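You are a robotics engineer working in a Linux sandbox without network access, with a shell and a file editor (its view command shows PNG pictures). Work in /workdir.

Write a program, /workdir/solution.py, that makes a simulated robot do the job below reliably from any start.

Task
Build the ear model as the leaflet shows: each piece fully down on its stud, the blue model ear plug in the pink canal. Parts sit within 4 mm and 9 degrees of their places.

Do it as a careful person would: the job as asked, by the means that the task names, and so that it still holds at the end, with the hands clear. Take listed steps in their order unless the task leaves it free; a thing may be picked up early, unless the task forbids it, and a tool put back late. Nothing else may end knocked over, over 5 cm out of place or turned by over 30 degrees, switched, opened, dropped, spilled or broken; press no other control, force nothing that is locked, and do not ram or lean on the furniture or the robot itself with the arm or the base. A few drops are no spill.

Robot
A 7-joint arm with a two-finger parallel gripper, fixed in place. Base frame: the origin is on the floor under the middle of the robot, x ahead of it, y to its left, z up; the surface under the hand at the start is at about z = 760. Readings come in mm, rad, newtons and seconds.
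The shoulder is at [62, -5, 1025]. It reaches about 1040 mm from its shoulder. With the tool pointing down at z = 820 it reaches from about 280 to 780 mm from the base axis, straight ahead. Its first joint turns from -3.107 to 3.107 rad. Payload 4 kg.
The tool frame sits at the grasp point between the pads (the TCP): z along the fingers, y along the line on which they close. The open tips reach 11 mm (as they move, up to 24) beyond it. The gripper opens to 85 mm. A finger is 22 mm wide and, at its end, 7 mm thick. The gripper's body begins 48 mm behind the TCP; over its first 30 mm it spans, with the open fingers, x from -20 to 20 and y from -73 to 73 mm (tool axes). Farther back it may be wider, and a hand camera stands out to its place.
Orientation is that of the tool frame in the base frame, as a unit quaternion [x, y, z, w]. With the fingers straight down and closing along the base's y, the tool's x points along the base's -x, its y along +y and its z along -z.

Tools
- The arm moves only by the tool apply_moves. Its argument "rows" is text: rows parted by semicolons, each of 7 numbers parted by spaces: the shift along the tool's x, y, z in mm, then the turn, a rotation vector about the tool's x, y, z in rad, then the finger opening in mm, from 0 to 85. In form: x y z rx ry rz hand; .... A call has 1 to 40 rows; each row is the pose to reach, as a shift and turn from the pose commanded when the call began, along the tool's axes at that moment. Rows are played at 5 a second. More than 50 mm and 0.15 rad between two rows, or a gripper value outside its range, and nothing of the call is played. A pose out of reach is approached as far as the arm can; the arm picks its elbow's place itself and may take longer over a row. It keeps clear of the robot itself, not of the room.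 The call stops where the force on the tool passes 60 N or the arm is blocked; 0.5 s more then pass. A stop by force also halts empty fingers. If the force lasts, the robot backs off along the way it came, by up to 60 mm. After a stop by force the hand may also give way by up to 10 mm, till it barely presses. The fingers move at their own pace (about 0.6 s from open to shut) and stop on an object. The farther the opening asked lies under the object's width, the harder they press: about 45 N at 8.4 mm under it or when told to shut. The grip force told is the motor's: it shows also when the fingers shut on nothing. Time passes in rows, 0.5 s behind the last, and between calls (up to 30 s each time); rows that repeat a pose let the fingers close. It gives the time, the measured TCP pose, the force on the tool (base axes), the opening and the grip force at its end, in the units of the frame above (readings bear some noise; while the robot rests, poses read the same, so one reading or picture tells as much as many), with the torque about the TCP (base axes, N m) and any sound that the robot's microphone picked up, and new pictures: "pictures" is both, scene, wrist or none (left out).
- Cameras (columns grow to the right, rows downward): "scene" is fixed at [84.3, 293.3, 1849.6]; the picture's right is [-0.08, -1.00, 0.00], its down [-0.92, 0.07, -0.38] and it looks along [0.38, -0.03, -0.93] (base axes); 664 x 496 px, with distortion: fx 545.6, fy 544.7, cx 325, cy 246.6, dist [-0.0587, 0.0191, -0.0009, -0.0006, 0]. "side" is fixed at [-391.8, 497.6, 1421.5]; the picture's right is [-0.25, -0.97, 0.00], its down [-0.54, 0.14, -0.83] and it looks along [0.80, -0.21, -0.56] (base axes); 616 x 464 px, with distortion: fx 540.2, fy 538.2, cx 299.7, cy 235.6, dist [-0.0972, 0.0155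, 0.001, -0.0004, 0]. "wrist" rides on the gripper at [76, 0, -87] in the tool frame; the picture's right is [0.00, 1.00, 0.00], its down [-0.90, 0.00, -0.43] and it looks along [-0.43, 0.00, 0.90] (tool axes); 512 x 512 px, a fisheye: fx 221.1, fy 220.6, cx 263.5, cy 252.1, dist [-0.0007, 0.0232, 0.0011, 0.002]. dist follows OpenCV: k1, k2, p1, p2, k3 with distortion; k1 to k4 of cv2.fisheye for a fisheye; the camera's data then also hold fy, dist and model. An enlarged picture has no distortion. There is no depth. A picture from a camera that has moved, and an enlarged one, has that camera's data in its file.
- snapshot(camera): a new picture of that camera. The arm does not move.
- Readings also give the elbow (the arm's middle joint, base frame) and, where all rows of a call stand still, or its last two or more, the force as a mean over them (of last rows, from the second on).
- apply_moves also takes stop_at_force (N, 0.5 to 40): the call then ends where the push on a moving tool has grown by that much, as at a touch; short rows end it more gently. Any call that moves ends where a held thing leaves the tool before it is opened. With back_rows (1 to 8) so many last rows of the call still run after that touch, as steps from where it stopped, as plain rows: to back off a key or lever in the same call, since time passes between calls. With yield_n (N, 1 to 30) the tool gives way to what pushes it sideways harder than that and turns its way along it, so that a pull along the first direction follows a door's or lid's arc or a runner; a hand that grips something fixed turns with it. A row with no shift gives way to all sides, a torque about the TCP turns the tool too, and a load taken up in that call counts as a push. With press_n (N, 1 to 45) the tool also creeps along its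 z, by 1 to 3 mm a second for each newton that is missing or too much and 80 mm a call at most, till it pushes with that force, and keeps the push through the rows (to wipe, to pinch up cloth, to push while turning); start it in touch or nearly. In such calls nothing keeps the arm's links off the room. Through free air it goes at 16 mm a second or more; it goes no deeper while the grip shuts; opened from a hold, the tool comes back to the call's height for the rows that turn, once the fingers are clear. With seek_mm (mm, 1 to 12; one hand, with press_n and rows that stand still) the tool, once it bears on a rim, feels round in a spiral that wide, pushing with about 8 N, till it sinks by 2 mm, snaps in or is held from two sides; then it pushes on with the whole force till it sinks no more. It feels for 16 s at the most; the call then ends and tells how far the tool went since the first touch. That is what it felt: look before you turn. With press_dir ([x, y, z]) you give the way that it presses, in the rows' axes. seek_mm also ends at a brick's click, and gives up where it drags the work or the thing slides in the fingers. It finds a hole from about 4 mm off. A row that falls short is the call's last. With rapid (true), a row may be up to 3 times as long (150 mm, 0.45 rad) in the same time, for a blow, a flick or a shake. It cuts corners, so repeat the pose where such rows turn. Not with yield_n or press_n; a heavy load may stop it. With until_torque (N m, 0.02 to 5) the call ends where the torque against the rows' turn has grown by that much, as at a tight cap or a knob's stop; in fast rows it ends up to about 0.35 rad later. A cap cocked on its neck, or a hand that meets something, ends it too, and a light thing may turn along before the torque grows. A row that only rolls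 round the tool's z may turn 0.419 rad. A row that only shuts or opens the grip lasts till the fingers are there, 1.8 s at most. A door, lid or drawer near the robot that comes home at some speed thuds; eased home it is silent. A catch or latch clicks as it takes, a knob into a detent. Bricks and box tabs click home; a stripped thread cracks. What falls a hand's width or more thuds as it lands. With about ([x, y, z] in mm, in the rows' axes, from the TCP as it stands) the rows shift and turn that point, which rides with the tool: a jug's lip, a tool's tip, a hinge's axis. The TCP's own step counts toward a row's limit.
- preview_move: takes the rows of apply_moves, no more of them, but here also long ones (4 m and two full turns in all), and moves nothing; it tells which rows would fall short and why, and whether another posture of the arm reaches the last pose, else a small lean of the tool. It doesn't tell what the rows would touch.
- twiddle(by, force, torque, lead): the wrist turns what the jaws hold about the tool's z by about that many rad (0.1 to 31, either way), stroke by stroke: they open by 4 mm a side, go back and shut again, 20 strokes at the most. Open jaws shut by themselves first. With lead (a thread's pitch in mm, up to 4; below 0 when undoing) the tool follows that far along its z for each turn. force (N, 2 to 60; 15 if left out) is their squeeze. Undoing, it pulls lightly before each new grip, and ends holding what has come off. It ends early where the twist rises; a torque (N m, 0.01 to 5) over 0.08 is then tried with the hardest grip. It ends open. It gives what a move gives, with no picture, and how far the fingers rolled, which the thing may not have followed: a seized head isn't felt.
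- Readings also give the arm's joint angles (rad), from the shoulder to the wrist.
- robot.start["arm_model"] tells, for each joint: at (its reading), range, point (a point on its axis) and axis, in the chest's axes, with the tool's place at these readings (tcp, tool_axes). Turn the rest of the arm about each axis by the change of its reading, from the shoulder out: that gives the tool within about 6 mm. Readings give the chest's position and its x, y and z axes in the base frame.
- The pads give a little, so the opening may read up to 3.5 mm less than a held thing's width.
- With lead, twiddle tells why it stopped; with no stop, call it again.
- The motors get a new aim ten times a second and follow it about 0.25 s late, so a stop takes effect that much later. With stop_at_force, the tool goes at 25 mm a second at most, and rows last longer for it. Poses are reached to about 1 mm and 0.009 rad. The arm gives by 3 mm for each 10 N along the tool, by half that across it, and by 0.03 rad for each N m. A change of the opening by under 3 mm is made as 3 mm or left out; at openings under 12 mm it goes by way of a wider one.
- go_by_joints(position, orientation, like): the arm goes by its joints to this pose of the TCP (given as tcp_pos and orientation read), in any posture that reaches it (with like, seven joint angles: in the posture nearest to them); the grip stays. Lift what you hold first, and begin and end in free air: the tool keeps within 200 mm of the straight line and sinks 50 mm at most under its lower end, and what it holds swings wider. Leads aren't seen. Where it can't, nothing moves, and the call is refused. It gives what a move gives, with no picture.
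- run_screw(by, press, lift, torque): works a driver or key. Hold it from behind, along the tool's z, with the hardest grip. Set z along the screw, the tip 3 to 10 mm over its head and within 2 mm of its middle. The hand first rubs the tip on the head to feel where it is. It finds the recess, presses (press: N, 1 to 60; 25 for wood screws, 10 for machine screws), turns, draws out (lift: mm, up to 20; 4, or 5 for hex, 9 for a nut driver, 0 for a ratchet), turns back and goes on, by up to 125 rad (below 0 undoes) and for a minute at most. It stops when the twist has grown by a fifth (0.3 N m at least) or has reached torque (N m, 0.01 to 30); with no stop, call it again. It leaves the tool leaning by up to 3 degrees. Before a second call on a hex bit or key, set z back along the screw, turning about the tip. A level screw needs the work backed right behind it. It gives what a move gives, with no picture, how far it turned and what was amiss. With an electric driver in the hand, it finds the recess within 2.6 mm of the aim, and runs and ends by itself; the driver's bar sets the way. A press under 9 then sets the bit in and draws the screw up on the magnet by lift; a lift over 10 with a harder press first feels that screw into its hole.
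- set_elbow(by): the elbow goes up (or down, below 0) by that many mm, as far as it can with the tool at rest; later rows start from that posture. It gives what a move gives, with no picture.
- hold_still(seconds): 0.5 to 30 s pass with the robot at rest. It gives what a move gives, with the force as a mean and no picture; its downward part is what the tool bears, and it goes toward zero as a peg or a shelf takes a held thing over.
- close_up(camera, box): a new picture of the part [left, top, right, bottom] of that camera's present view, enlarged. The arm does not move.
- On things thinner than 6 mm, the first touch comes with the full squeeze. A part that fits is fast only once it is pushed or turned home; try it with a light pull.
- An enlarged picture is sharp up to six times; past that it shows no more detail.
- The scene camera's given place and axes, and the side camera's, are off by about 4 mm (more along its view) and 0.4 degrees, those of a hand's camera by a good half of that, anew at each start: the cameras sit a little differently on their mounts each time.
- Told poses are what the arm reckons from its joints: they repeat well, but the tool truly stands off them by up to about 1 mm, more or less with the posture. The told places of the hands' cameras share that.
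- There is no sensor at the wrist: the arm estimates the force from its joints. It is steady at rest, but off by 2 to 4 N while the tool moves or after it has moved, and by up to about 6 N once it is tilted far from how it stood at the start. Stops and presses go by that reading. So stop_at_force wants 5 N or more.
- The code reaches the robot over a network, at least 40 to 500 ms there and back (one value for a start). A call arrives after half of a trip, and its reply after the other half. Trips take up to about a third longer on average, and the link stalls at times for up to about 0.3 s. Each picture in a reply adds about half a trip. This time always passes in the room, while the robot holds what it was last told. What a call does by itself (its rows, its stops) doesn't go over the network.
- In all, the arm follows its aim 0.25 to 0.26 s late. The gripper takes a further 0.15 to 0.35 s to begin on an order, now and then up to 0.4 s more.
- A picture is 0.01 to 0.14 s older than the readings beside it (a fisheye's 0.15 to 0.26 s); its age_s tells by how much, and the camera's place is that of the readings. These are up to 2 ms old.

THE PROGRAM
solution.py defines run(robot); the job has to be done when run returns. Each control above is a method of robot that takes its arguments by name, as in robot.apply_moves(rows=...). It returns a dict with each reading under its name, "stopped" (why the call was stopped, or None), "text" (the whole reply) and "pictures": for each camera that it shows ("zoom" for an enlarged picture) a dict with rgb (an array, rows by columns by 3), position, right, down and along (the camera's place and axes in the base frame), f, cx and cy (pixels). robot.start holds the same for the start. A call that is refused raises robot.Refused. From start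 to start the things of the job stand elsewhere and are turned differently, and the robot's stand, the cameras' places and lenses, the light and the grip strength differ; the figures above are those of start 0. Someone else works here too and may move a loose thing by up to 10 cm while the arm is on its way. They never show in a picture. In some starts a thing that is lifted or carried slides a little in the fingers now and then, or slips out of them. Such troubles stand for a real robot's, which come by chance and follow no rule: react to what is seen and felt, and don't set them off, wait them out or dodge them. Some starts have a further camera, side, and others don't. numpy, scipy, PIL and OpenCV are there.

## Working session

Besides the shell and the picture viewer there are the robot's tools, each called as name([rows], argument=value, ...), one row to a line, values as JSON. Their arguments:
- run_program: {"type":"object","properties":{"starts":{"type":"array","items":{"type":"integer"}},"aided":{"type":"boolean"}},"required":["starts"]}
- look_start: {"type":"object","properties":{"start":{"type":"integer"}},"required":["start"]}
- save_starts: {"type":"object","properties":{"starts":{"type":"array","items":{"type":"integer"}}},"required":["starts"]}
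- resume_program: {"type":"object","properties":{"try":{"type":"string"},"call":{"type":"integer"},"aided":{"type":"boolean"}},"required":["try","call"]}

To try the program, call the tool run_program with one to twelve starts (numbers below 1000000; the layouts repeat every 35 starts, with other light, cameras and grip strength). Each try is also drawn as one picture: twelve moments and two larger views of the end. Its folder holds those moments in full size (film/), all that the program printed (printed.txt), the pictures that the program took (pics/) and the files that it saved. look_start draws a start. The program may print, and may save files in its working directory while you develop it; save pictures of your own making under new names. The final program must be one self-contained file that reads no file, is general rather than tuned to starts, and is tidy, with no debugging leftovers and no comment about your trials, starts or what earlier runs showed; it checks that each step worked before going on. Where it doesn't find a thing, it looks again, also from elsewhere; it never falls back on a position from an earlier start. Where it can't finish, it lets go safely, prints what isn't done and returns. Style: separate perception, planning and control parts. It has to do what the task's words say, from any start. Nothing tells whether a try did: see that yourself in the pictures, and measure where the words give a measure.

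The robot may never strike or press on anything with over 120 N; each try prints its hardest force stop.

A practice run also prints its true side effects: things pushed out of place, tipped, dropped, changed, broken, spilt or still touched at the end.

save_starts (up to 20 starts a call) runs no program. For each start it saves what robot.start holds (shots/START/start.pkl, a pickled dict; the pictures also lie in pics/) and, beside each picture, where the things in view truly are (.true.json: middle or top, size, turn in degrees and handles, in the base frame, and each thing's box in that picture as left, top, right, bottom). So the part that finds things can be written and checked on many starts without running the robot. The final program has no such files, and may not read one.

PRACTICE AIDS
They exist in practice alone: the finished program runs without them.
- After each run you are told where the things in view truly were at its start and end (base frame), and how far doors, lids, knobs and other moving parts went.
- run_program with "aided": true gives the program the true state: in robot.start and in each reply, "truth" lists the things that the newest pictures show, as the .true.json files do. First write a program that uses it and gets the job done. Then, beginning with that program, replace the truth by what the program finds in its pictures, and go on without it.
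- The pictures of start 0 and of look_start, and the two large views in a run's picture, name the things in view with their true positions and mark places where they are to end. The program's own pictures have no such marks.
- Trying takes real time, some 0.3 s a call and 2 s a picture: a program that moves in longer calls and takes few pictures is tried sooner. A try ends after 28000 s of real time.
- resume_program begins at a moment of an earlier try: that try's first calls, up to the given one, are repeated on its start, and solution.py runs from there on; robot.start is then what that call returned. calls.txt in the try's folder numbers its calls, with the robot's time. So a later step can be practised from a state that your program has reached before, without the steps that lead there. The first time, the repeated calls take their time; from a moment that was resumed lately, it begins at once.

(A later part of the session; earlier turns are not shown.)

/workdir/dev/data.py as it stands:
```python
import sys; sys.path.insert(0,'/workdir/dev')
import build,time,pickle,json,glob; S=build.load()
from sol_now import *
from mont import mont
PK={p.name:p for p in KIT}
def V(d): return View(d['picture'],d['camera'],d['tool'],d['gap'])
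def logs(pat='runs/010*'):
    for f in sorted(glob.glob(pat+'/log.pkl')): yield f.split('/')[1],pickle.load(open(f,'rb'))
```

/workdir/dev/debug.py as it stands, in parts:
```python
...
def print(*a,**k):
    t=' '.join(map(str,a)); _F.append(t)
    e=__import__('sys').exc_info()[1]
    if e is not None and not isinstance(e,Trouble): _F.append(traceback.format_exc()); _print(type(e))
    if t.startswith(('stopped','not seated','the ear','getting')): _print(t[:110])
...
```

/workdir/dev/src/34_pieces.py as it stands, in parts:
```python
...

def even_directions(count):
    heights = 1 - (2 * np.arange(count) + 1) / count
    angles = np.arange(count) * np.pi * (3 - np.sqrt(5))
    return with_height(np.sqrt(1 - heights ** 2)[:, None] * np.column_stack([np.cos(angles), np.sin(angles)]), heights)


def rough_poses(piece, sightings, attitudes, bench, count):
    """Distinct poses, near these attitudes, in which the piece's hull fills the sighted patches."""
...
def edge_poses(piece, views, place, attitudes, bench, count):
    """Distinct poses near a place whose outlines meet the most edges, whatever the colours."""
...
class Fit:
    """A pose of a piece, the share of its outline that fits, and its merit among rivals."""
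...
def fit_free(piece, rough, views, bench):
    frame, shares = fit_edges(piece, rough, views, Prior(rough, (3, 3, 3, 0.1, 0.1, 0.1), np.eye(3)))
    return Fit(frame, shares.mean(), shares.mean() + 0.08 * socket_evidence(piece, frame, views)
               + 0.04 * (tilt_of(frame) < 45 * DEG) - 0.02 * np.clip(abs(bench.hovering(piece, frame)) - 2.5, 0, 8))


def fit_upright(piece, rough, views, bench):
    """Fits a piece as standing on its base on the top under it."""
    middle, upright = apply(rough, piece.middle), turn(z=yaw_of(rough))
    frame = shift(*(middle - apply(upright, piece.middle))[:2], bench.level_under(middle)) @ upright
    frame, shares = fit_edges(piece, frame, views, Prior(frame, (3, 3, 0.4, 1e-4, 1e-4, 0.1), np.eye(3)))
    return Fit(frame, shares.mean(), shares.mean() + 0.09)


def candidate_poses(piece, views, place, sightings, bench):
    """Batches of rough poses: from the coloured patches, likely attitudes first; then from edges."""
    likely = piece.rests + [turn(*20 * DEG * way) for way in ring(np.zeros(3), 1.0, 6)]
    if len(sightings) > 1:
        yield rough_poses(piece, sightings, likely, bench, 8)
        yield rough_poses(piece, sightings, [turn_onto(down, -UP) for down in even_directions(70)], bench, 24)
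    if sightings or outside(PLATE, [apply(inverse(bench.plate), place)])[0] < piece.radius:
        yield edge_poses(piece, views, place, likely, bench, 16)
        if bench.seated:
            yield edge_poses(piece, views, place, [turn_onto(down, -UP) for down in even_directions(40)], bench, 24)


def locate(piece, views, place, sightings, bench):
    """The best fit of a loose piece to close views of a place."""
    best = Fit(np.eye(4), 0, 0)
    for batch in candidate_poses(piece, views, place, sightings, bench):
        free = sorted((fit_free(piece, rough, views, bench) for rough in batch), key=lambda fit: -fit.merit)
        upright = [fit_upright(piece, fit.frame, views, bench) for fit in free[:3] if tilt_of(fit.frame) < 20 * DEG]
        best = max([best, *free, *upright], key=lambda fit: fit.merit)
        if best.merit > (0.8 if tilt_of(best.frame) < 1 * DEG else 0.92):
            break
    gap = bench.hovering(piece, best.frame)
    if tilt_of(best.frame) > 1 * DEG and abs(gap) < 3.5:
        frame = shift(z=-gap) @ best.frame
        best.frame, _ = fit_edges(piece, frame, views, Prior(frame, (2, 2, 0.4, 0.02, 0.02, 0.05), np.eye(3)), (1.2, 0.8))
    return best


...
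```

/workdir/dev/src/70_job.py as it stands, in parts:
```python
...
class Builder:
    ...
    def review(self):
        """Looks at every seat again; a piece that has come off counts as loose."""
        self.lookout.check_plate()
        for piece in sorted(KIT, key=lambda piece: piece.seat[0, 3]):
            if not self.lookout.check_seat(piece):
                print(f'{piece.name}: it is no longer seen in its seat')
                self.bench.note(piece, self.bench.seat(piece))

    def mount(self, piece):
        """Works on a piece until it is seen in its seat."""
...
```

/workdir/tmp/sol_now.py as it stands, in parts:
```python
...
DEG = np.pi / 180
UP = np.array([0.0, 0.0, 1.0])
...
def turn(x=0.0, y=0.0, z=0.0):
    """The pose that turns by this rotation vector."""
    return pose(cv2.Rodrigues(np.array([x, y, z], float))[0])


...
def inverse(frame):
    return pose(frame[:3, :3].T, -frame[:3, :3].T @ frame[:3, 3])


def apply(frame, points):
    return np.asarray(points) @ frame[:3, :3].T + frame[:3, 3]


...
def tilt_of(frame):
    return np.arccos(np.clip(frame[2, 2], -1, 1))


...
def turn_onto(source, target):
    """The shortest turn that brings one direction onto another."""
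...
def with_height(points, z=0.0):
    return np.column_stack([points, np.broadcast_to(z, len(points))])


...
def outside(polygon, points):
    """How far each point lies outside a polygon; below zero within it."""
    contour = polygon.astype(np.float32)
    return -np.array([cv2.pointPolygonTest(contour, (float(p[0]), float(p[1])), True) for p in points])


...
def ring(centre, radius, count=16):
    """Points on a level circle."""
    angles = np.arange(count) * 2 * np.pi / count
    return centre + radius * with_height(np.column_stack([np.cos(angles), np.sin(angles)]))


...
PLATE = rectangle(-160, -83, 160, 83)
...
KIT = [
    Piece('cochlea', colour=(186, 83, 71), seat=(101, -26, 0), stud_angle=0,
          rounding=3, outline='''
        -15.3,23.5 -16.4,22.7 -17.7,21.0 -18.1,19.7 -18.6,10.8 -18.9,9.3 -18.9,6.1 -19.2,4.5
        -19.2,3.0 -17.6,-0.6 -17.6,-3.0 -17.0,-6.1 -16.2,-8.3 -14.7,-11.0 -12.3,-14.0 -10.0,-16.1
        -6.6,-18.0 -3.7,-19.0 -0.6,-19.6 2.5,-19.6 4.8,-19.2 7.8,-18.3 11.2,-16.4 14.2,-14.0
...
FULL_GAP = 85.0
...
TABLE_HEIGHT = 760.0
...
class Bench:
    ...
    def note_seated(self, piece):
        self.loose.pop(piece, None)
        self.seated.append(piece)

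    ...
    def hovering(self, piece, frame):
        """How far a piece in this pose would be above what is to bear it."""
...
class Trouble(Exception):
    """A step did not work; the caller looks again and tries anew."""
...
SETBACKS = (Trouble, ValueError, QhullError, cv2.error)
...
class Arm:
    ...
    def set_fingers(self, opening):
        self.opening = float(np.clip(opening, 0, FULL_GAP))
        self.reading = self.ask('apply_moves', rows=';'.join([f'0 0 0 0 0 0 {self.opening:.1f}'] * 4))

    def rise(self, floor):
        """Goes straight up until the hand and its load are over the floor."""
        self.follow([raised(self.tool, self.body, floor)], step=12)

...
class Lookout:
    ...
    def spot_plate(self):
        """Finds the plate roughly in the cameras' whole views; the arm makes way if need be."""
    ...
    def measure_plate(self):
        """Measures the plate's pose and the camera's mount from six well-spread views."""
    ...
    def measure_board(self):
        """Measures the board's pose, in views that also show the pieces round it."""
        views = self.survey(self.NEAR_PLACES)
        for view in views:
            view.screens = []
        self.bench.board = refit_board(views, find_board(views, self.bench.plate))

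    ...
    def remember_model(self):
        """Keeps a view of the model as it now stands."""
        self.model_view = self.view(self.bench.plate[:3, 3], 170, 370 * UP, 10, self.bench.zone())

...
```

```bash
cd /workdir; cat dev/src/70_job.py dev/debug.py dev/build.py dev/t_loc2.py
```

```text
# ======================================================================
# The job
# ======================================================================

class Builder:
    """Takes the pieces one by one to their seats, checking each step."""
    ATTEMPTS = 16
    ROUNDS = 4
    HOVER = 32.0
    SQUEEZE = 12.0

    def __init__(self, arm):
        self.arm = arm
        self.lookout = Lookout(arm)
        self.bench = self.lookout.bench

    def prepare(self):
        """Measures the plate and the board, and notes where the pieces lie."""
        for _ in range(self.ROUNDS):
            try:
                self.arm.set_fingers(FULL_GAP)
                self.lookout.spot_plate()
                self.lookout.measure_plate()
                self.lookout.remember_model()
                self.lookout.measure_board()
                return
            except SETBACKS as trouble:
                print(f'looking round: {trouble}')
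                self.arm.rise(TABLE_HEIGHT + 200)
        raise Trouble('the work place could not be measured')

    def build(self):
        """Mounts the pieces in the leaflet's order; then looks the model over and mends it."""
        for _ in range(self.ROUNDS):
            for piece in KIT:
                if piece not in self.bench.seated:
                    self.mount(piece)
            self.review()
            if len(self.bench.seated) == len(KIT):
                return

    def review(self):
        """Looks at every seat again; a piece that has come off counts as loose."""
        self.lookout.check_plate()
        for piece in sorted(KIT, key=lambda piece: piece.seat[0, 3]):
            if not self.lookout.check_seat(piece):
                print(f'{piece.name}: it is no longer seen in its seat')
                self.bench.note(piece, self.bench.seat(piece))

    def mount(self, piece):
        """Works on a piece until it is seen in its seat."""
        moved, setbacks = False, 0
        for _ in range(self.ATTEMPTS):
            try:
                frame = self.lookout.inspect(piece, 0.5 * (-1) ** setbacks * (setbacks > 0))
                there = self.bench.in_seat(piece, frame) and self.lookout.check_seat(piece)
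                if there or self.try_seating(piece, frame, moved):
                    self.bench.note_seated(piece)
                    print(f'{piece.name}: seated')
                    self.lookout.remember_model()
                    return
                moved |= self.make_easier(piece, frame, moved)
            except SETBACKS as trouble:
                print(f'{piece.name}: {trouble}')
                setbacks += 1
                self.recover()
        raise Trouble(f'the {piece.name} could not be seated')

    def try_seating(self, piece, frame, moved):
        """Takes a piece straight to its seat, if it lies well enough for that."""
        limit = plan_seating(self.bench, piece).cost + (8 if moved else 2.5)
        plan = plan_seating(self.bench, piece, frame, limit) if tilt_of(frame) < 1 * DEG else None
        if plan:
            self.take(piece, frame, plan)
            self.seat(piece, plan)
        return plan is not None

    def make_easier(self, piece, frame, moved):
        """Lays a piece on the board, or else its nearest neighbour; tells whether it was the piece."""
        plan = plan_moving(self.bench, piece, frame, moved)
        other = piece if plan else self.bench.neighbour(piece, 50)
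        if other and other is not piece:
            frame = self.lookout.inspect(other)
            plan = plan_moving(self.bench, other, frame, False)
        if not plan:
            raise Trouble('there is no way to grip it')
        self.take(other, frame, plan)
        self.lay(plan)
        print(f'{other.name}: laid on the board for a better grip')
        return other is piece

    def carry(self, frame):
        """Travels until the load has this pose."""
        self.arm.travel(frame @ inverse(self.arm.load.held), self.bench.floor)
        self.check_hold()

    def check_hold(self):
        if not self.arm.holding:
            raise Trouble('it slipped out of the fingers')

    def take(self, piece, frame, plan):
        """Grips a lying piece and lifts it."""
        arm, grip = self.arm, plan.grip
        arm.travel(backed_off(frame @ grip.frame), self.bench.floor)
        arm.set_fingers(plan.opening)
        frame = self.lookout.confirm(piece, frame)
        tool = frame @ grip.frame
        arm.settle(backed_off(tool))
        if arm.feel(tool) > 2.5:
            arm.move(backed_off(tool))
            raise Trouble('the fingers met something on their way down')
        arm.set_fingers(grip.width - self.SQUEEZE)
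        if not -4.5 < arm.gap - grip.width < 2.5:
            self.let_go(plan.opening)
            raise Trouble('the fingers did not close on it as planned')
        held = inverse(arm.tool) @ frame
        held[1, 3] = inverse(grip.frame)[1, 3]
        arm.load = Load(piece, held, grip.width)
        arm.move(shift(z=10) @ arm.tool, shift(z=40) @ arm.tool, step=12)
        self.check_hold()

    def let_go(self, opening):
        """Opens the fingers and draws them clear."""
        arm = self.arm
        arm.set_fingers(opening)
        arm.load = None
        arm.move(backed_off(arm.tool, 12), backed_off(arm.tool), step=10)
        arm.set_fingers(FULL_GAP)

    def lay(self, plan):
        """Lays the load down on the board."""
        load = self.arm.load
        self.carry(shift(z=self.HOVER) @ plan.goal)
        self.arm.feel(shift(z=-5) @ plan.goal @ inverse(load.held))
        self.bench.note(load.piece, plan.goal)
        self.let_go(plan.release)

    def measure_load(self, least):
        """Updates the load's pose from a picture if that is clear; below the least it is amiss."""
        held, share = self.lookout.in_hand()
        if share < least:
            raise Trouble('it does not sit in the fingers as it should')
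        if share > 0.7 or least > 0.35:
            self.arm.load.held = held

    def seat(self, piece, plan):
        """Sets the load on its stud, lets go, and looks whether it sits."""
        arm, bench = self.arm, self.bench
        self.measure_load(0.4)
        self.carry(shift(z=self.HOVER) @ bench.seat(piece))
        for _ in range(3):
            self.measure_load(0.3)
            goal = self.lookout.plate_under(piece) @ piece.seat @ inverse(arm.load.held)
            arm.settle(shift(z=self.HOVER) @ goal)
            if arm.feel(shift(z=10) @ goal) < 2:
                arm.settle(shift(z=10) @ goal)
                arm.feel(shift(z=-5) @ goal)
            self.check_hold()
            if (inverse(goal) @ arm.tool)[2, 3] > -2.5:
                break
            arm.move(shift(z=self.HOVER) @ goal, step=12)
        else:
            raise Trouble('it does not go down on its stud')
        bench.note(piece, bench.seat(piece))
        self.let_go(plan.release)
        if not self.lookout.check_seat(piece):
            raise Trouble('it is not seen in its seat')

    def recover(self):
        """Gets the hand empty, open and clear after a step that went wrong."""
        arm, bench = self.arm, self.bench
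        for _ in range(self.ROUNDS):
            try:
                if arm.load and not arm.holding:
                    frame = arm.tool @ arm.load.held
                    bench.note(arm.load.piece, shift(z=bench.levels[1] - frame[2, 3]) @ frame)
                    arm.load = None
                arm.rise(bench.floor)
                if not arm.load:
                    arm.set_fingers(FULL_GAP)
                self.lookout.check_plate()
                if arm.load:
                    self.put_back()
                return
            except SETBACKS as trouble:
                print(f'getting clear: {trouble}')
        raise Trouble('the hand could not get clear')

    def put_back(self):
        """Lays the load down on the board without a plan for it."""
        load = self.arm.load
        grip = Grip(inverse(load.held), load.width, 0)
        _, attitude = way_to_lay(load.piece, grip, ways_to_lay(load.piece, grip.frame, True))
        if attitude is None:
            attitude = pose((self.arm.tool @ load.held)[:3, :3])
        plan = plan_laying(self.bench, load.piece, grip, attitude, self.arm.tool)
        if not plan:
            raise Trouble('there is no room on the board')
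        self.lay(plan)

    def finish(self):
        """Leaves the hand empty and well above the model."""
        arm, bench = self.arm, self.bench
        if arm.load and arm.holding:
            arm.feel(shift(z=bench.levels[0] - (arm.tool @ arm.load.held)[2, 3] - 10) @ arm.tool)
            self.let_go(arm.load.width + 10)
        arm.rise(bench.floor)
        arm.travel(hand_pose(SHOULDER + apply(turn(z=bearing(arm.tool[:3, 3])), (400, 0, 0))), bench.floor)


def run(robot):
    builder = Builder(Arm(robot))
    for steps in ((builder.prepare, builder.build), (builder.finish,)):
        try:
            for step in steps:
                step()
        except SETBACKS as trouble:
            print(f'stopped: {trouble}')
    missing = [piece.name for piece in KIT if piece not in builder.bench.seated]
    print('not seated: ' + ', '.join(missing) if missing else 'the ear model is built')
# ---- development hooks, never part of the final program
import pickle, time, traceback, os
_TR={}; _LOG=[]; _T0=time.time(); _CUR=[None]
def _r(x,n=1): return np.round(np.asarray(x,float),n).tolist()
def _keep(v): return dict(picture=v.picture,camera=v.camera,tool=v.tool,gap=v.gap,screens=v.screens)
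_F=[]; _print=print
def _say(*a): _F.append('   . '+' '.join(map(str,a)))
def print(*a,**k):
    t=' '.join(map(str,a)); _F.append(t)
    e=__import__('sys').exc_info()[1]
    if e is not None and not isinstance(e,Trouble): _F.append(traceback.format_exc()); _print(type(e))
    if t.startswith(('stopped','not seated','the ear','getting')): _print(t[:110])
def _dev(A,B):
    return f'd{_r(A[:3,3]-B[:3,3])} r{_r(rotation_vector(A@inverse(B))/DEG)}'
def _vs(piece,F):
    t=_TR.get(piece.name)
    if not t: return ''
    c=apply(F,(piece.corners.min(0)+piece.corners.max(0))/2)
    return f"| truth d{_r(c-t['centre'])} tilt {tilt_of(F)/DEG:.0f}/{t['tilt']} dyaw {wrap(np.arctan2(F[1,0],F[0,0])-t['yaw']*DEG)/DEG:.1f}"
class _Rob:
    def __init__(s,r): s.r=r; s.start=r.start; s.Refused=r.Refused; s.n=0; s.up(r.start)
    def up(s,x):
        for t in x.get('truth') or []: _TR[t['name']]=t
        return x
    def __getattr__(s,k):
        def f(**a):
            s.n+=1; x=s.up(getattr(s.r,k)(**a))
            if x.get('stopped') and 'stop_at_force' not in a: _say('STOP',s.n,k,x['stopped'],x['tcp_pos'],x['force'])
            return x
        return f
_fit=fit_edges; _LAST=[None]
def fit_edges(piece,frame,views,prior,reaches=(2.5,1.5,1.0,0.8)):
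    out=_fit(piece,frame,views,prior,reaches); _LAST[0]=(frame,views,prior,out); return out
def _wrap(cls,name,after):
    f=getattr(cls,name)
    def g(self,*a,**k):
        _LAST[0]=None; out=None
        try: out=f(self,*a,**k); return out
        finally: after(self,out,*a,**k)
    setattr(cls,name,g)
def _fitlog(tag):
    def after(self,out,piece,*a,**k):
        if not _LAST[0]: return
        F0,views,prior,(F,sh)=_LAST[0]
        _LOG.append(dict(tag=tag,piece=piece.name,views=[_keep(v) for v in views],start=F0,fit=F,shares=sh,plate=self.bench.plate,seated=[p.name for p in self.bench.seated],truth=_TR.get(piece.name),call=self.arm.robot.n))
        if tag=='hand': T=inverse(views[0].tool); F0,F1=T@F0,T@F
        else: F1=F
        _say(f'#{self.arm.robot.n} L{len(_LOG)-1}',tag,_r(sh,2),_dev(F1,F0),_vs(piece,F) if tag=='confirm' else '')
    return after
_wrap(Lookout,'confirm',_fitlog('confirm')); _wrap(Lookout,'in_hand',lambda s,out: _fitlog('hand')(s,out,s.arm.load.piece)); _wrap(Lookout,'is_seated',_fitlog('seated'))
_loc=locate
def locate(piece,views,place,sightings,bench):
    R=_loc(piece,views,place,sightings,bench); F,sh=R.frame,R.share; b=_CUR[0].bench
    _LOG.append(dict(tag='locate',piece=piece.name,views=[_keep(v) for v in views],fit=F,shares=sh,plate=b.plate,board=b.board,cast=_CUR[0].cast,seated=[p.name for p in b.seated],place=place,truth=_TR.get(piece.name)))
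    _say(f'#{_CUR[0].arm.robot.n} L{len(_LOG)-1} locate {piece.name} {sh:.2f} at',_r(F[:3,3],0),f'tilt {tilt_of(F)/DEG:.0f}','sight',_r([s.score for s in sightings],2),_vs(piece,F)); return R
_rp=refit_plate
def refit_plate(edges,view,plate,covered=None):
    P,sh=_rp(edges,view,plate,covered); _LOG.append(dict(tag='plate',views=[_keep(view)],start=plate,fit=P,covered=covered,shares=sh)); n=len(edges.match(view,P,.8,covered).points)
    _say(f'L{len(_LOG)-1} plate {sh:.2f} n{n}',_dev(P,plate)); return P,sh
_cal=calibrate
def calibrate(edges,views,plate):
    P,E,sh=_cal(edges,views,plate); b=_TR.get('ear model base',{}); _LOG.append(dict(tag='calib',views=[_keep(v) for v in views],start=plate,fit=P,mount=E))
    _say('plate',_r(P[:3,3],2),_r(yaw_of(P)/DEG,2),'tilt',_r(tilt_of(P)/DEG,2),b.get('centre'),b.get('yaw'),'mount',_r(E[:3,3]),_r(rotation_vector(E)/DEG,2),_r(sh,2)); return P,E,sh
_li=Lookout.__init__
def _init(self,arm): _CUR[0]=self; _li(self,arm)
Lookout.__init__=_init
_wrap(Arm,'feel',lambda s,out,goal,*a,**k: s.reading['stopped'] and _say(f'#{s.robot.n} feel left',_r((s.tool-goal)[:3,3]),'F',s.reading['force'],str(s.reading['stopped'])[:40]))
_wrap(Builder,'take',lambda s,out,p,F,pl: _say(f'#{s.arm.robot.n} take w {pl.grip.width:.1f} gap {s.arm.gap} open {pl.opening:.0f} lean {lean_of(F@pl.grip.frame)/DEG:.0f} cost {pl.cost:.1f} goal tilt {tilt_of(pl.goal)/DEG:.0f} t={time.time()-_T0:.0f}'))
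_wrap(Builder,'prepare',lambda s,out: _say('board',_r(apply(inverse(s.bench.plate),s.bench.board[:3,3])),_r(wrap(yaw_of(s.bench.board)-yaw_of(s.bench.plate))/DEG,2),{p.name[:4]:_r(v.score,2) for p,v in s.bench.loose.items()}))
_wrap(Builder,'lay',lambda s,out,pl: _say(f'#{s.arm.robot.n} lay at',_r(pl.goal[:3,3],0),f'tilt {tilt_of(pl.goal)/DEG:.0f}'))
_st=strays
def strays(before,now,piece):
    out=_st(before,now,piece); t=_TR.get(piece.name); b=_CUR[0].bench
    _LOG.append(dict(tag='strays',piece=piece.name,views=[_keep(before.view),_keep(now.view)],plate=b.plate,seated=[p.name for p in b.seated],truth=t))
    _say(f'L{len(_LOG)-1} strays',[(_r(s.place[:2],0),_r(s.score,2)) for s in out],t and (t['centre'],t['tilt'])); return out
_MODE='MODE_HERE'
if _MODE.startswith('drop'):
    # development only: let chosen pieces fall over the plate on their way to the seat
    _seat=Builder.seat; _LEFT={}; _RNG=[None]
    def _dropseat(self,piece,plan):
        if _RNG[0] is None: _RNG[0]=np.random.default_rng(int(abs(self.bench.plate[0,3])*1000))
        n=_LEFT.setdefault(piece.name,{'hammer':3,'narrow':3,'wide':1,'outer':1,'eardrum':1,'model':1}.get(piece.name.split()[0],0) if _MODE=='drop' else 1)
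        if not n: return _seat(self,piece,plan)
        _LEFT[piece.name]-=1; g=_RNG[0]
        self.carry(shift(z=39)@self.bench.plate@shift(g.uniform(-150,110),g.uniform(-25,80))@pose((inverse(self.bench.plate)@self.arm.tool@self.arm.load.held)[:3,:3]))
        _say('DROP',piece.name,_r(self.arm.tool[:3,3],0))
        self.arm.set_fingers(FULL_GAP)
        raise Trouble('dropped for the test')
    Builder.seat=_dropseat
if _MODE=='awkward':
    def _build(self):
        for p in KIT:
            t=_TR.get(p.name)
            if t and (t['tilt']>25 or np.hypot(*t['centre'][:2])>850): self.mount(p)
    Builder.build=_build
_run=run
def run(robot):
    try: _run(_Rob(robot))
    except Exception: _print(traceback.format_exc())
    finally: pickle.dump(_LOG,open('log.pkl','wb')); open('dbg.txt','w').write('\n'.join(_F)+'\n')
import glob,sys,os
def source(): return ''.join(open(f).read() for f in sorted(glob.glob('/workdir/dev/src/*.py')))
def load():
    import types
    open('/workdir/tmp/sol_now.py','w').write(source()); sys.path.insert(0,'/workdir/tmp')
    import importlib; importlib.invalidate_caches(); sys.dont_write_bytecode=True
    return importlib.import_module('sol_now')
if __name__=='__main__':
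    s=source()
    for extra in sys.argv[1:]: s+='\n\n'+open(extra).read()
    s=s.replace('MODE_HERE',os.environ.get('MODE',''))
    open('/workdir/solution.py','w').write(s); compile(s,'solution.py','exec'); print(len(s.splitlines()),'lines')
import sys; sys.path.insert(0,'/workdir/dev')
from data import *
def VV(d): v=V(d); v.screens=d.get('screens',[]); return v
def relocate(e):
    p=PK[e['piece']]; B=Bench(e['plate']); B.board=e['board']; B.seated=[PK[n] for n in e.get('seated',[])]; views=[VV(d) for d in e['views']]; Sg=[]
    lo=Lookout.__new__(Lookout); lo.bench=B; pass
    for v in views: Sg+=[s for s in TopView(v,e['cast'],B,e['place'],p.radius+35,.6).sightings(p) if np.linalg.norm((s.place-e['place'])[:2])<25][:1]
    return p,views,Sg,B
def overlay(p,F,v):
    im=v.rgb[...,::-1].copy()
    if F is None: return im
    px=silhouette(p,F,v)[1]
    for q in px: cv2.circle(im,tuple(np.round(q).astype(int)),1,(0,255,0),-1)
    c=(px.min(0)+px.max(0))/2; h=np.ptp(px,axis=0).max()/2+25; x0,y0=(c-h).clip(0).astype(int); x1,y1=(c+h).astype(int); return im[y0:y1,x0:x1]
if __name__=='__main__':
  ims=[]; lab=[]
  for n,L in logs(sys.argv[1]):
    for i,e in enumerate(L):
        if e['tag']!='locate' or not eval(sys.argv[2]): continue
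        p,views,Sg,B=relocate(e); t0=time.time(); t=e['truth']
        R=locate(p,views,e['place'],Sg,B); F=R.frame; c=apply(F,(p.corners.min(0)+p.corners.max(0))/2)
        print(f"{n} L{i} {p.name[:6]} sg {len(Sg)} sh {R.share:.2f} merit {R.merit:.2f} tilt {tilt_of(F)/DEG:.0f} {time.time()-t0:.1f}s",t and f"/{t['tilt']} d {np.round(c-t['centre'],1)} dyaw {wrap(np.arctan2(F[1,0],F[0,0])-t['yaw']*DEG)/DEG:.1f}")
        ims+=[overlay(p,F,v) for v in views]; lab+=[str(i)]*3
  if ims: mont(ims[:36],6,(200,200),labels=lab)
```

```bash
cd /workdir && cat > dev/sub.py <<'EOF'
def sub(path, old, new):
    path='/workdir/dev/src/'+path if not path.startswith('/') else path
    s=open(path).read(); assert s.count(old)==1,(path,s.count(old),old[:60]); open(path,'w').write(s.replace(old,new))
EOF
python - <<'EOF'
import sys; sys.path.insert(0,'/workdir/dev')
from sub import sub
s=open('/workdir/dev/src/34_pieces.py').read()
a=s.index('def candidate_poses'); b=s.index('    gap = bench.hovering(piece, best.frame)')
new='''def searches(piece, views, place, sightings, bench):
    """Ways to get rough poses, the quickest first, each with the merit that makes it needless."""
    likely = piece.rests + [turn(*20 * DEG * way) for way in ring(np.zeros(3), 1.0, 6)]
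    on_plate = outside(PLATE, [apply(inverse(bench.plate), place)])[0] < piece.radius
    if len(sightings) > 1:
        yield 1.0, lambda: rough_poses(piece, sightings, likely, bench, 8)
        yield 0.8, lambda: rough_poses(piece, sightings, even_attitudes(70), bench, 24)
    if sightings or on_plate:
        yield 0.72, lambda: edge_poses(piece, views, place, likely, bench, 16)
    if on_plate and bench.seated:
        yield 0.55, lambda: edge_poses(piece, views, place, even_attitudes(40), bench, 24)


def locate(piece, views, place, sightings, bench):
    """The best fit of a loose piece to close views of a place."""
    best = Fit(np.eye(4), 0, 0)
    for enough, search in searches(piece, views, place, sightings, bench):
        if best.merit > enough + 0.12 * (tilt_of(best.frame) > 1 * DEG):
            break
        free = sorted((fit_free(piece, rough, views, bench) for rough in search()), key=lambda fit: -fit.merit)
        upright = [fit_upright(piece, fit.frame, views, bench) for fit in free[:3] if tilt_of(fit.frame) < 20 * DEG]
        best = max([best, *free, *upright], key=lambda fit: fit.merit)
'''
open('/workdir/dev/src/34_pieces.py','w').write(s[:a]+new+s[b:])
sub('34_pieces.py','''def even_directions(count):
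    heights = 1 - (2 * np.arange(count) + 1) / count
    angles = np.arange(count) * np.pi * (3 - np.sqrt(5))
    return with_height(np.sqrt(1 - heights ** 2)[:, None] * np.column_stack([np.cos(angles), np.sin(angles)]), heights)
''','''def even_attitudes(count):
    """Turns that bring evenly spread directions to point down."""
    heights = 1 - (2 * np.arange(count) + 1) / count
    angles = np.arange(count) * np.pi * (3 - np.sqrt(5))
    level = np.sqrt(1 - heights ** 2)[:, None] * np.column_stack([np.cos(angles), np.sin(angles)])
    return [turn_onto(down, -UP) for down in with_height(level, heights)]
''')
sub('70_job.py','''                    self.bench.note_seated(piece)
                    print(f'{piece.name}: seated')
                    self.lookout.remember_model()
                    return
''','''                    self.bench.note_seated(piece)
                    print(f'{piece.name}: seated')
                    return
''')
sub('70_job.py','''                    self.mount(piece)
            self.review()''','''                    self.mount(piece)
                    self.persist(self.lookout.remember_model)
            self.review()''')
EOF
sed -n 1,60p dev/src/70_job.py | head -5; ls runs; cat runs/018*/../018*/ 2>/dev/null | head -3; ls runs/018*
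```

```text
# ======================================================================
# The job
# ======================================================================
003_start0
004_start9
005_start14
006_start14
007_start14
008_start14
009_start26
010_start1
010_start19
010_start22
010_start25
010_start28
010_start33
010_start6
010_start8
011_start1
012_start1
013_start9
014_start19
014_start25
014_start28
014_start33
014_start6
015_start33
016_start100
016_start101
016_start102
016_start103
016_start104
016_start105
017_start106
017_start107
017_start108
017_start109
017_start110
017_start111
017_start112
017_start113
017_start114
017_start115
017_start116
017_start117
018_start118
018_start119
018_start120
018_start121
runs/018_start118:
calls.txt
dbg.txt
film
film.png
log.pkl
pics
printed.txt
solution.py

runs/018_start119:
calls.txt
dbg.txt
film
film.png
log.pkl
pics
printed.txt
solution.py

runs/018_start120:
calls.txt
dbg.txt
film
film.png
log.pkl
pics
printed.txt
solution.py

runs/018_start121:
calls.txt
dbg.txt
film
film.png
log.pkl
pics
printed.txt
solution.py
```

```bash
cd /workdir && python - <<'EOF'
import sys; sys.path.insert(0,'/workdir/dev')
from sub import sub
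s=open('/workdir/dev/src/70_job.py').read()
a=s.index('    def prepare(self):'); b=s.index('    def review(self):')
new='''    def persist(self, step):
        """Does a step that only looks; after a setback it lifts the hand and tries again."""
        for _ in range(self.ROUNDS):
            try:
                return step()
            except SETBACKS as trouble:
                print(f'looking round: {trouble}')
                self.arm.rise(TABLE_HEIGHT + 200)
        raise Trouble('the work place could not be made out')

    def prepare(self):
        """Measures the plate and the board, and notes where the pieces lie."""
        self.arm.set_fingers(FULL_GAP)
        self.lookout.spot_plate()
        self.lookout.measure_plate()
        self.lookout.remember_model()
        self.lookout.measure_board()

    def build(self):
        """Mounts the pieces in the leaflet's order; then looks the model over and mends it."""
        self.persist(self.prepare)
        for _ in range(self.ROUNDS):
            for piece in KIT:
                if piece not in self.bench.seated:
                    self.mount(piece)
                    self.persist(self.lookout.remember_model)
            self.persist(self.review)
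            if len(self.bench.seated) == len(KIT):
                return

'''
open('/workdir/dev/src/70_job.py','w').write(s[:a]+new+s[b:])
sub('70_job.py','''    for steps in ((builder.prepare, builder.build), (builder.finish,)):
        try:
            for step in steps:
                step()
''','''    for step in (builder.build, builder.finish):
        try:
            step()
''')
EOF
MODE=drop python dev/build.py dev/debug.py; grep -n -i -A12 "anvil" runs/018_start120/dbg.txt | cut -c1-190 | head -50
```

```text
2569 lines
65:   . #315 L41 locate anvil bone 0.97 at [318.0, -471.0, 760.0] tilt 0 sight [0.91, 0.92, 0.86] | truth d[0.1, 0.5, -0.9] tilt 0/0 dyaw 0.2
66-   . #320 L42 confirm [0.97] d[0.2, -0.1, 0.0] r[0.0, 0.0, 0.2] | truth d[0.3, 0.4, -0.9] tilt 0/0 dyaw 0.4
67-   . #326 take w 41.8 gap 41.6 open 58 lean 0 cost 2.5 goal tilt 0 t=320
68-   . #327 L43 hand [0.95] d[-0.6, -0.0, 0.1] r[0.0, -0.3, -0.1] 
69-   . #329 L44 hand [0.95] d[0.1, -0.0, -0.0] r[0.1, 0.4, 0.1] 
70-   . L45 plate 0.94 n364 d[-0.0, -0.5, -0.0] r[-0.0, 0.0, -0.0]
71-   . #338 feel left [0.3, -0.3, 4.8] F [-1.0, -0.1, 2.8] stopped in row 5: the force on the tool 
72-   . #345 L46 seated [0.96, 0.84] d[-0.3, -0.5, 0.1] r[-1.2, 0.6, 0.4] 
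73:anvil bone: seated
74-   . #359 L47 locate hammer bone 0.94 at [308.0, 245.0, 768.0] tilt 0 sight [0.98, 0.94, 0.98] | truth d[-0.7, 0.3, 0.3] tilt 0/0 dyaw 0.4
75-   . #364 L48 confirm [0.96] d[-0.0, -0.1, -0.0] r[-0.0, 0.0, 0.1] | truth d[-0.6, 0.2, 0.3] tilt 0/0 dyaw 0.5
76-   . #370 take w 45.8 gap 45.4 open 62 lean 0 cost 3.6 goal tilt 0 t=363
77-   . DROP hammer bone [413.0, 43.0, 858.0]
78-hammer bone: dropped for the test
79-   . L49 plate 0.64 n656 d[-0.1, 0.0, -0.2] r[0.0, -0.0, -0.0]
80-   . L50 strays [([416.0, 53.0], 6.53), ([321.0, -55.0], 1.91), ([330.0, -199.0], 0.99), ([331.0, 4.0], 0.54)] ([416.0, 54.0, 791.0], 0)
81-   . #396 L51 locate hammer bone 0.50 at [419.0, 65.0, 782.0] tilt 0 sight [] | truth d[-0.5, 0.0, 0.1] tilt 0/0 dyaw -0.1
82-   . #401 L52 confirm [0.5] d[0.2, 0.0, -0.0] r[0.0, 0.0, -0.0] | truth d[-0.4, 0.1, 0.0] tilt 0/0 dyaw -0.1
83-   . #407 take w 45.8 gap 45.4 open 62 lean 0 cost 3.3 goal tilt 0 t=412
84-   . DROP hammer bone [378.0, 21.0, 858.0]
85-hammer bone: dropped for the test
```

run_program(starts=[122,123,124,125], aided=true)

```text
start 122: the program ran to its end; ended at 2261 s after 1229 calls; force stops 0; side effects: none; picture: runs/019_start122/film.png
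truly, at the start (base frame, mm): ear model base middle [431.0, 191.0, 778.0], turned -45.0 degrees; outer ear middle [341.0, 412.0, 779.0], turned -39.0 degrees; wide canal piece middle [261.0, 330.0, 777.0], turned 45.0 degrees; narrow canal piece middle [510.0, -15.0, 777.0], turned 63.0 degrees; eardrum middle [599.0, 212.0, 776.0], turned -10.0 degrees; hammer bone middle [322.0, 594.0, 769.0], turned 16.0 degrees; anvil bone middle [665.0, 167.0, 777.0], turned 131.0 degrees; stirrup bone middle [555.0, 258.0, 776.0], turned -74.0 degrees; balance organ middle [757.0, -102.0, 770.0], turned -175.0 degrees; cochlea middle [554.0, -100.0, 778.0], turned -99.0 degrees; nerve middle [76.0, 435.0, 769.0], turned -167.0 degrees; throat tube middle [610.0, 57.0, 777.0], turned 95.0 degrees; model ear plug middle [226.0, 426.0, 777.0], turned 46.0 degrees; walnut work board middle [460.0, 219.0, 764.0], turned -45.0 degrees
truly, at the end (base frame, mm): ear model base middle [431.0, 191.0, 778.0], turned -45.0 degrees; outer ear middle [346.0, 279.0, 793.0], turned -45.0 degrees; wide canal piece middle [385.0, 238.0, 791.0], turned 135.0 degrees; narrow canal piece middle [418.0, 205.0, 791.0], turned -45.0 degrees; eardrum middle [432.0, 192.0, 790.0], turned -47.0 degrees; hammer bone middle [457.0, 196.0, 791.0], turned -46.0 degrees; anvil bone middle [477.0, 178.0, 791.0], turned -48.0 degrees; stirrup bone middle [476.0, 157.0, 790.0], turned -44.0 degrees; balance organ middle [522.0, 151.0, 792.0], turned -45.0 degrees; cochlea middle [486.0, 102.0, 794.0], turned -45.0 degrees; nerve middle [523.0, 104.0, 791.0], turned -45.0 degrees; throat tube middle [435.0, 121.0, 791.0], turned -41.0 degrees; model ear plug middle [384.0, 239.0, 802.0], turned -45.0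 degrees; walnut work board middle [460.0, 219.0, 764.0], turned -45.0 degrees
truly, parts that move: right mouse button slides from 0 (shut) to 1 (open) mm: -0 at the start, -0 to -0 on the way, -0 at the end; left mouse button slides from 0 (shut) to 1 (open) mm: -0 at the start, -0 to -0 on the way, -0 at the end
the ear model is built

start 123: the program ran to its end; ended at 4316 s after 2218 calls; force stops 0; side effects: none; picture: runs/019_start123/film.png
truly, at the start (base frame, mm): ear model base middle [340.0, -220.0, 778.0], turned -90.0 degrees; outer ear middle [508.0, -94.0, 779.0], turned 81.0 degrees; wide canal piece middle [318.0, -2.0, 777.0], turned 0.0 degrees; narrow canal piece middle [311.0, -438.0, 777.0], turned -10.0 degrees; eardrum middle [463.0, -197.0, 776.0], turned 150.0 degrees; hammer bone middle [271.0, 77.0, 777.0], turned -164.0 degrees; anvil bone middle [400.0, -626.0, 769.0], turned 38.0 degrees; stirrup bone middle [454.0, -269.0, 776.0], turned 106.0 degrees; balance organ middle [494.0, -566.0, 776.0], turned 60.0 degrees; cochlea middle [391.0, -511.0, 780.0], turned 96.0 degrees; nerve middle [323.0, 130.0, 774.0], turned 68.0 degrees; throat tube middle [234.0, -502.0, 777.0], turned 128.0 degrees; model ear plug middle [581.0, 77.0, 769.0], turned 27.0 degrees; ear model leaflet middle [724.0, -108.0, 893.0], turned -91.0 degrees; walnut work board middle [380.0, -220.0, 764.0], turned -90.0 degrees; demonstration ear block middle [515.0, 284.0, 781.0], turned -90.0 degrees
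truly, at the end (base frame, mm): ear model base middle [340.0, -220.0, 778.0], turned -90.0 degrees; outer ear middle [-6.0, -205.0, 57.0], turned 107.0 degrees; wide canal piece middle [340.0, -154.0, 791.0], turned 90.0 degrees; narrow canal piece middle [340.0, -201.0, 791.0], turned -90.0 degrees; eardrum middle [342.0, -220.0, 790.0], turned -91.0 degrees; hammer bone middle [362.0, -234.0, 791.0], turned -90.0 degrees; anvil bone middle [363.0, -261.0, 791.0], turned -94.0 degrees; stirrup bone middle [348.0, -275.0, 790.0], turned -94.0 degrees; balance organ middle [375.0, -314.0, 792.0], turned -94.0 degrees; cochlea middle [316.0, -322.0, 794.0], turned -90.0 degrees; nerve middle [343.0, -347.0, 791.0], turned -89.0 degrees; throat tube middle [292.0, -273.0, 791.0], turned -91.0 degrees; model ear plug middle [581.0, 77.0, 769.0], turned 27.0 degrees; walnut work board middle [380.0, -220.0, 764.0], turned -90.0 degrees
truly, parts that move: right mouse button slides from 0 (shut) to 1 (open) mm: -0 at the start, -0 to -0 on the way, -0 at the end; mouse wheel turns from 0 (shut) to 360 (open) degrees: -0 at the start, -0 to -0 on the way, -0 at the end; camera swivel arm turns from -90 (shut) to 90 (open) degrees: -0 at the start, -0 to -0 on the way, -0 at the end; left mouse button slides from 0 (shut) to 1 (open) mm: -0 at the start, -0 to -0 on the way, -0 at the end; ear plug case lid turns from 0 (shut) to 170 (open) degrees: 26 at the start, 26 to 26 on the way, 26 at the end
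stopped: the outer ear could not be seated
not seated: outer ear, model ear plug

start 124: the program ran to its end; ended at 2174 s after 1255 calls; force stops 0; side effects: none; picture: runs/019_start124/film.png
truly, at the start (base frame, mm): ear model base middle [390.0, -70.0, 778.0], turned -90.0 degrees; outer ear middle [568.0, 100.0, 779.0], turned 167.0 degrees; wide canal piece middle [368.0, 148.0, 777.0], turned 0.0 degrees; narrow canal piece middle [434.0, -322.0, 777.0], turned 96.0 degrees; eardrum middle [567.0, -123.0, 776.0], turned -78.0 degrees; hammer bone middle [584.0, 281.0, 767.0], turned -155.0 degrees; anvil bone middle [326.0, -378.0, 777.0], turned -171.0 degrees; stirrup bone middle [524.0, -228.0, 776.0], turned -157.0 degrees; balance organ middle [606.0, -265.0, 775.0], turned 119.0 degrees; cochlea middle [319.0, -478.0, 772.0], turned -106.0 degrees; nerve middle [523.0, 334.0, 769.0], turned 16.0 degrees; throat tube middle [287.0, -291.0, 777.0], turned -122.0 degrees; model ear plug middle [376.0, 227.0, 777.0], turned -177.0 degrees; camera swivel arm middle [606.0, -635.0, 1143.0], turned to -0.0 degrees (shut -90.0, open 90.0); pocket camera middle [600.0, -651.0, 1094.0], turned -112.0 degrees; camera head middle [603.0, -645.0, 1146.0], turned to -0.0 degrees (shut -45.0, open 45.0)
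truly, at the end (base frame, mm): ear model base middle [390.0, -70.0, 778.0], turned -90.0 degrees; outer ear middle [568.0, 100.0, 779.0], turned 167.0 degrees; wide canal piece middle [368.0, 148.0, 777.0], turned 0.0 degrees; narrow canal piece middle [434.0, -322.0, 777.0], turned 96.0 degrees; eardrum middle [567.0, -123.0, 776.0], turned -78.0 degrees; hammer bone middle [453.0, 66.0, 791.0], turned 88.0 degrees; anvil bone middle [414.0, -112.0, 791.0], turned -90.0 degrees; stirrup bone middle [398.0, -125.0, 790.0], turned -90.0 degrees; balance organ middle [426.0, -163.0, 792.0], turned -90.0 degrees; cochlea middle [366.0, -171.0, 794.0], turned -90.0 degrees; nerve middle [394.0, -196.0, 791.0], turned -90.0 degrees; throat tube middle [342.0, -123.0, 791.0], turned -91.0 degrees; model ear plug middle [376.0, 227.0, 777.0], turned -177.0 degrees; walnut work board middle [430.0, -70.0, 764.0], turned -90.0 degrees; ear model leaflet middle [772.0, -6.0, 893.0], turned -91.0 degrees
truly, parts that move: camera swivel arm turns from -90 (shut) to 90 (open) degrees: -0 at the start, -0 to -0 on the way, -0 at the end; camera head turns from -45 (shut) to 45 (open) degrees: -0 at the start, -0 to -0 on the way, -0 at the end; right mouse button slides from 0 (shut) to 1 (open) mm: -0 at the start, -0 to -0 on the way, -0 at the end; left mouse button slides from 0 (shut) to 1 (open) mm: -0 at the start, -0 to -0 on the way, -0 at the end
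stopped: the hammer bone could not be seated
not seated: hammer bone, eardrum, narrow canal piece, wide canal piece, outer ear, model ear plug

start 125: the program ran to its end; ended at 1694 s after 720 calls; force stops 0; side effects: none; picture: runs/019_start125/film.png
truly, at the start (base frame, mm): ear model base middle [431.0, 262.0, 778.0], turned -45.0 degrees; outer ear middle [343.0, 475.0, 779.0], turned 124.0 degrees; wide canal piece middle [262.0, 400.0, 777.0], turned 45.0 degrees; narrow canal piece middle [583.0, -57.0, 775.0], turned 175.0 degrees; eardrum middle [523.0, 415.0, 776.0], turned -76.0 degrees; hammer bone middle [187.0, 429.0, 777.0], turned 37.0 degrees; anvil bone middle [669.0, 194.0, 777.0], turned 97.0 degrees; stirrup bone middle [531.0, 337.0, 776.0], turned -124.0 degrees; balance organ middle [720.0, 43.0, 775.0], turned 146.0 degrees; cochlea middle [724.0, 249.0, 778.0], turned 21.0 degrees; nerve middle [219.0, 533.0, 775.0], turned 105.0 degrees; throat tube middle [552.0, 53.0, 777.0], turned 160.0 degrees; model ear plug middle [239.0, 661.0, 769.0], turned -133.0 degrees; demonstration ear block middle [199.0, 742.0, 781.0], turned -45.0 degrees; walnut work board middle [460.0, 290.0, 764.0], turned -45.0 degrees
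truly, at the end (base frame, mm): ear model base middle [431.0, 262.0, 778.0], turned -45.0 degrees; outer ear middle [343.0, 475.0, 779.0], turned 124.0 degrees; wide canal piece middle [262.0, 400.0, 777.0], turned 45.0 degrees; narrow canal piece middle [583.0, -57.0, 775.0], turned 175.0 degrees; eardrum middle [523.0, 415.0, 776.0], turned -76.0 degrees; hammer bone middle [495.0, 232.0, 803.0], turned 52.0 degrees; anvil bone middle [478.0, 249.0, 791.0], turned -44.0 degrees; stirrup bone middle [476.0, 228.0, 790.0], turned -46.0 degrees; balance organ middle [522.0, 222.0, 792.0], turned -45.0 degrees; cochlea middle [486.0, 173.0, 794.0], turned -45.0 degrees; nerve middle [523.0, 175.0, 791.0], turned -45.0 degrees; throat tube middle [435.0, 191.0, 791.0], turned -45.0 degrees; model ear plug middle [239.0, 661.0, 769.0], turned -133.0 degrees; walnut work board middle [460.0, 290.0, 764.0], turned -45.0 degrees; ear model leaflet middle [667.0, 546.0, 893.0], turned -40.0 degrees
truly, parts that move: right mouse button slides from 0 (shut) to 1 (open) mm: -0 at the start, -0 to -0 on the way, -0 at the end; left mouse button slides from 0 (shut) to 1 (open) mm: -0 at the start, -0 to -0 on the way, -0 at the end
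stopped: the hammer bone could not be seated
not seated: hammer bone, eardrum, narrow canal piece, wide canal piece, outer ear, model ear plug
```

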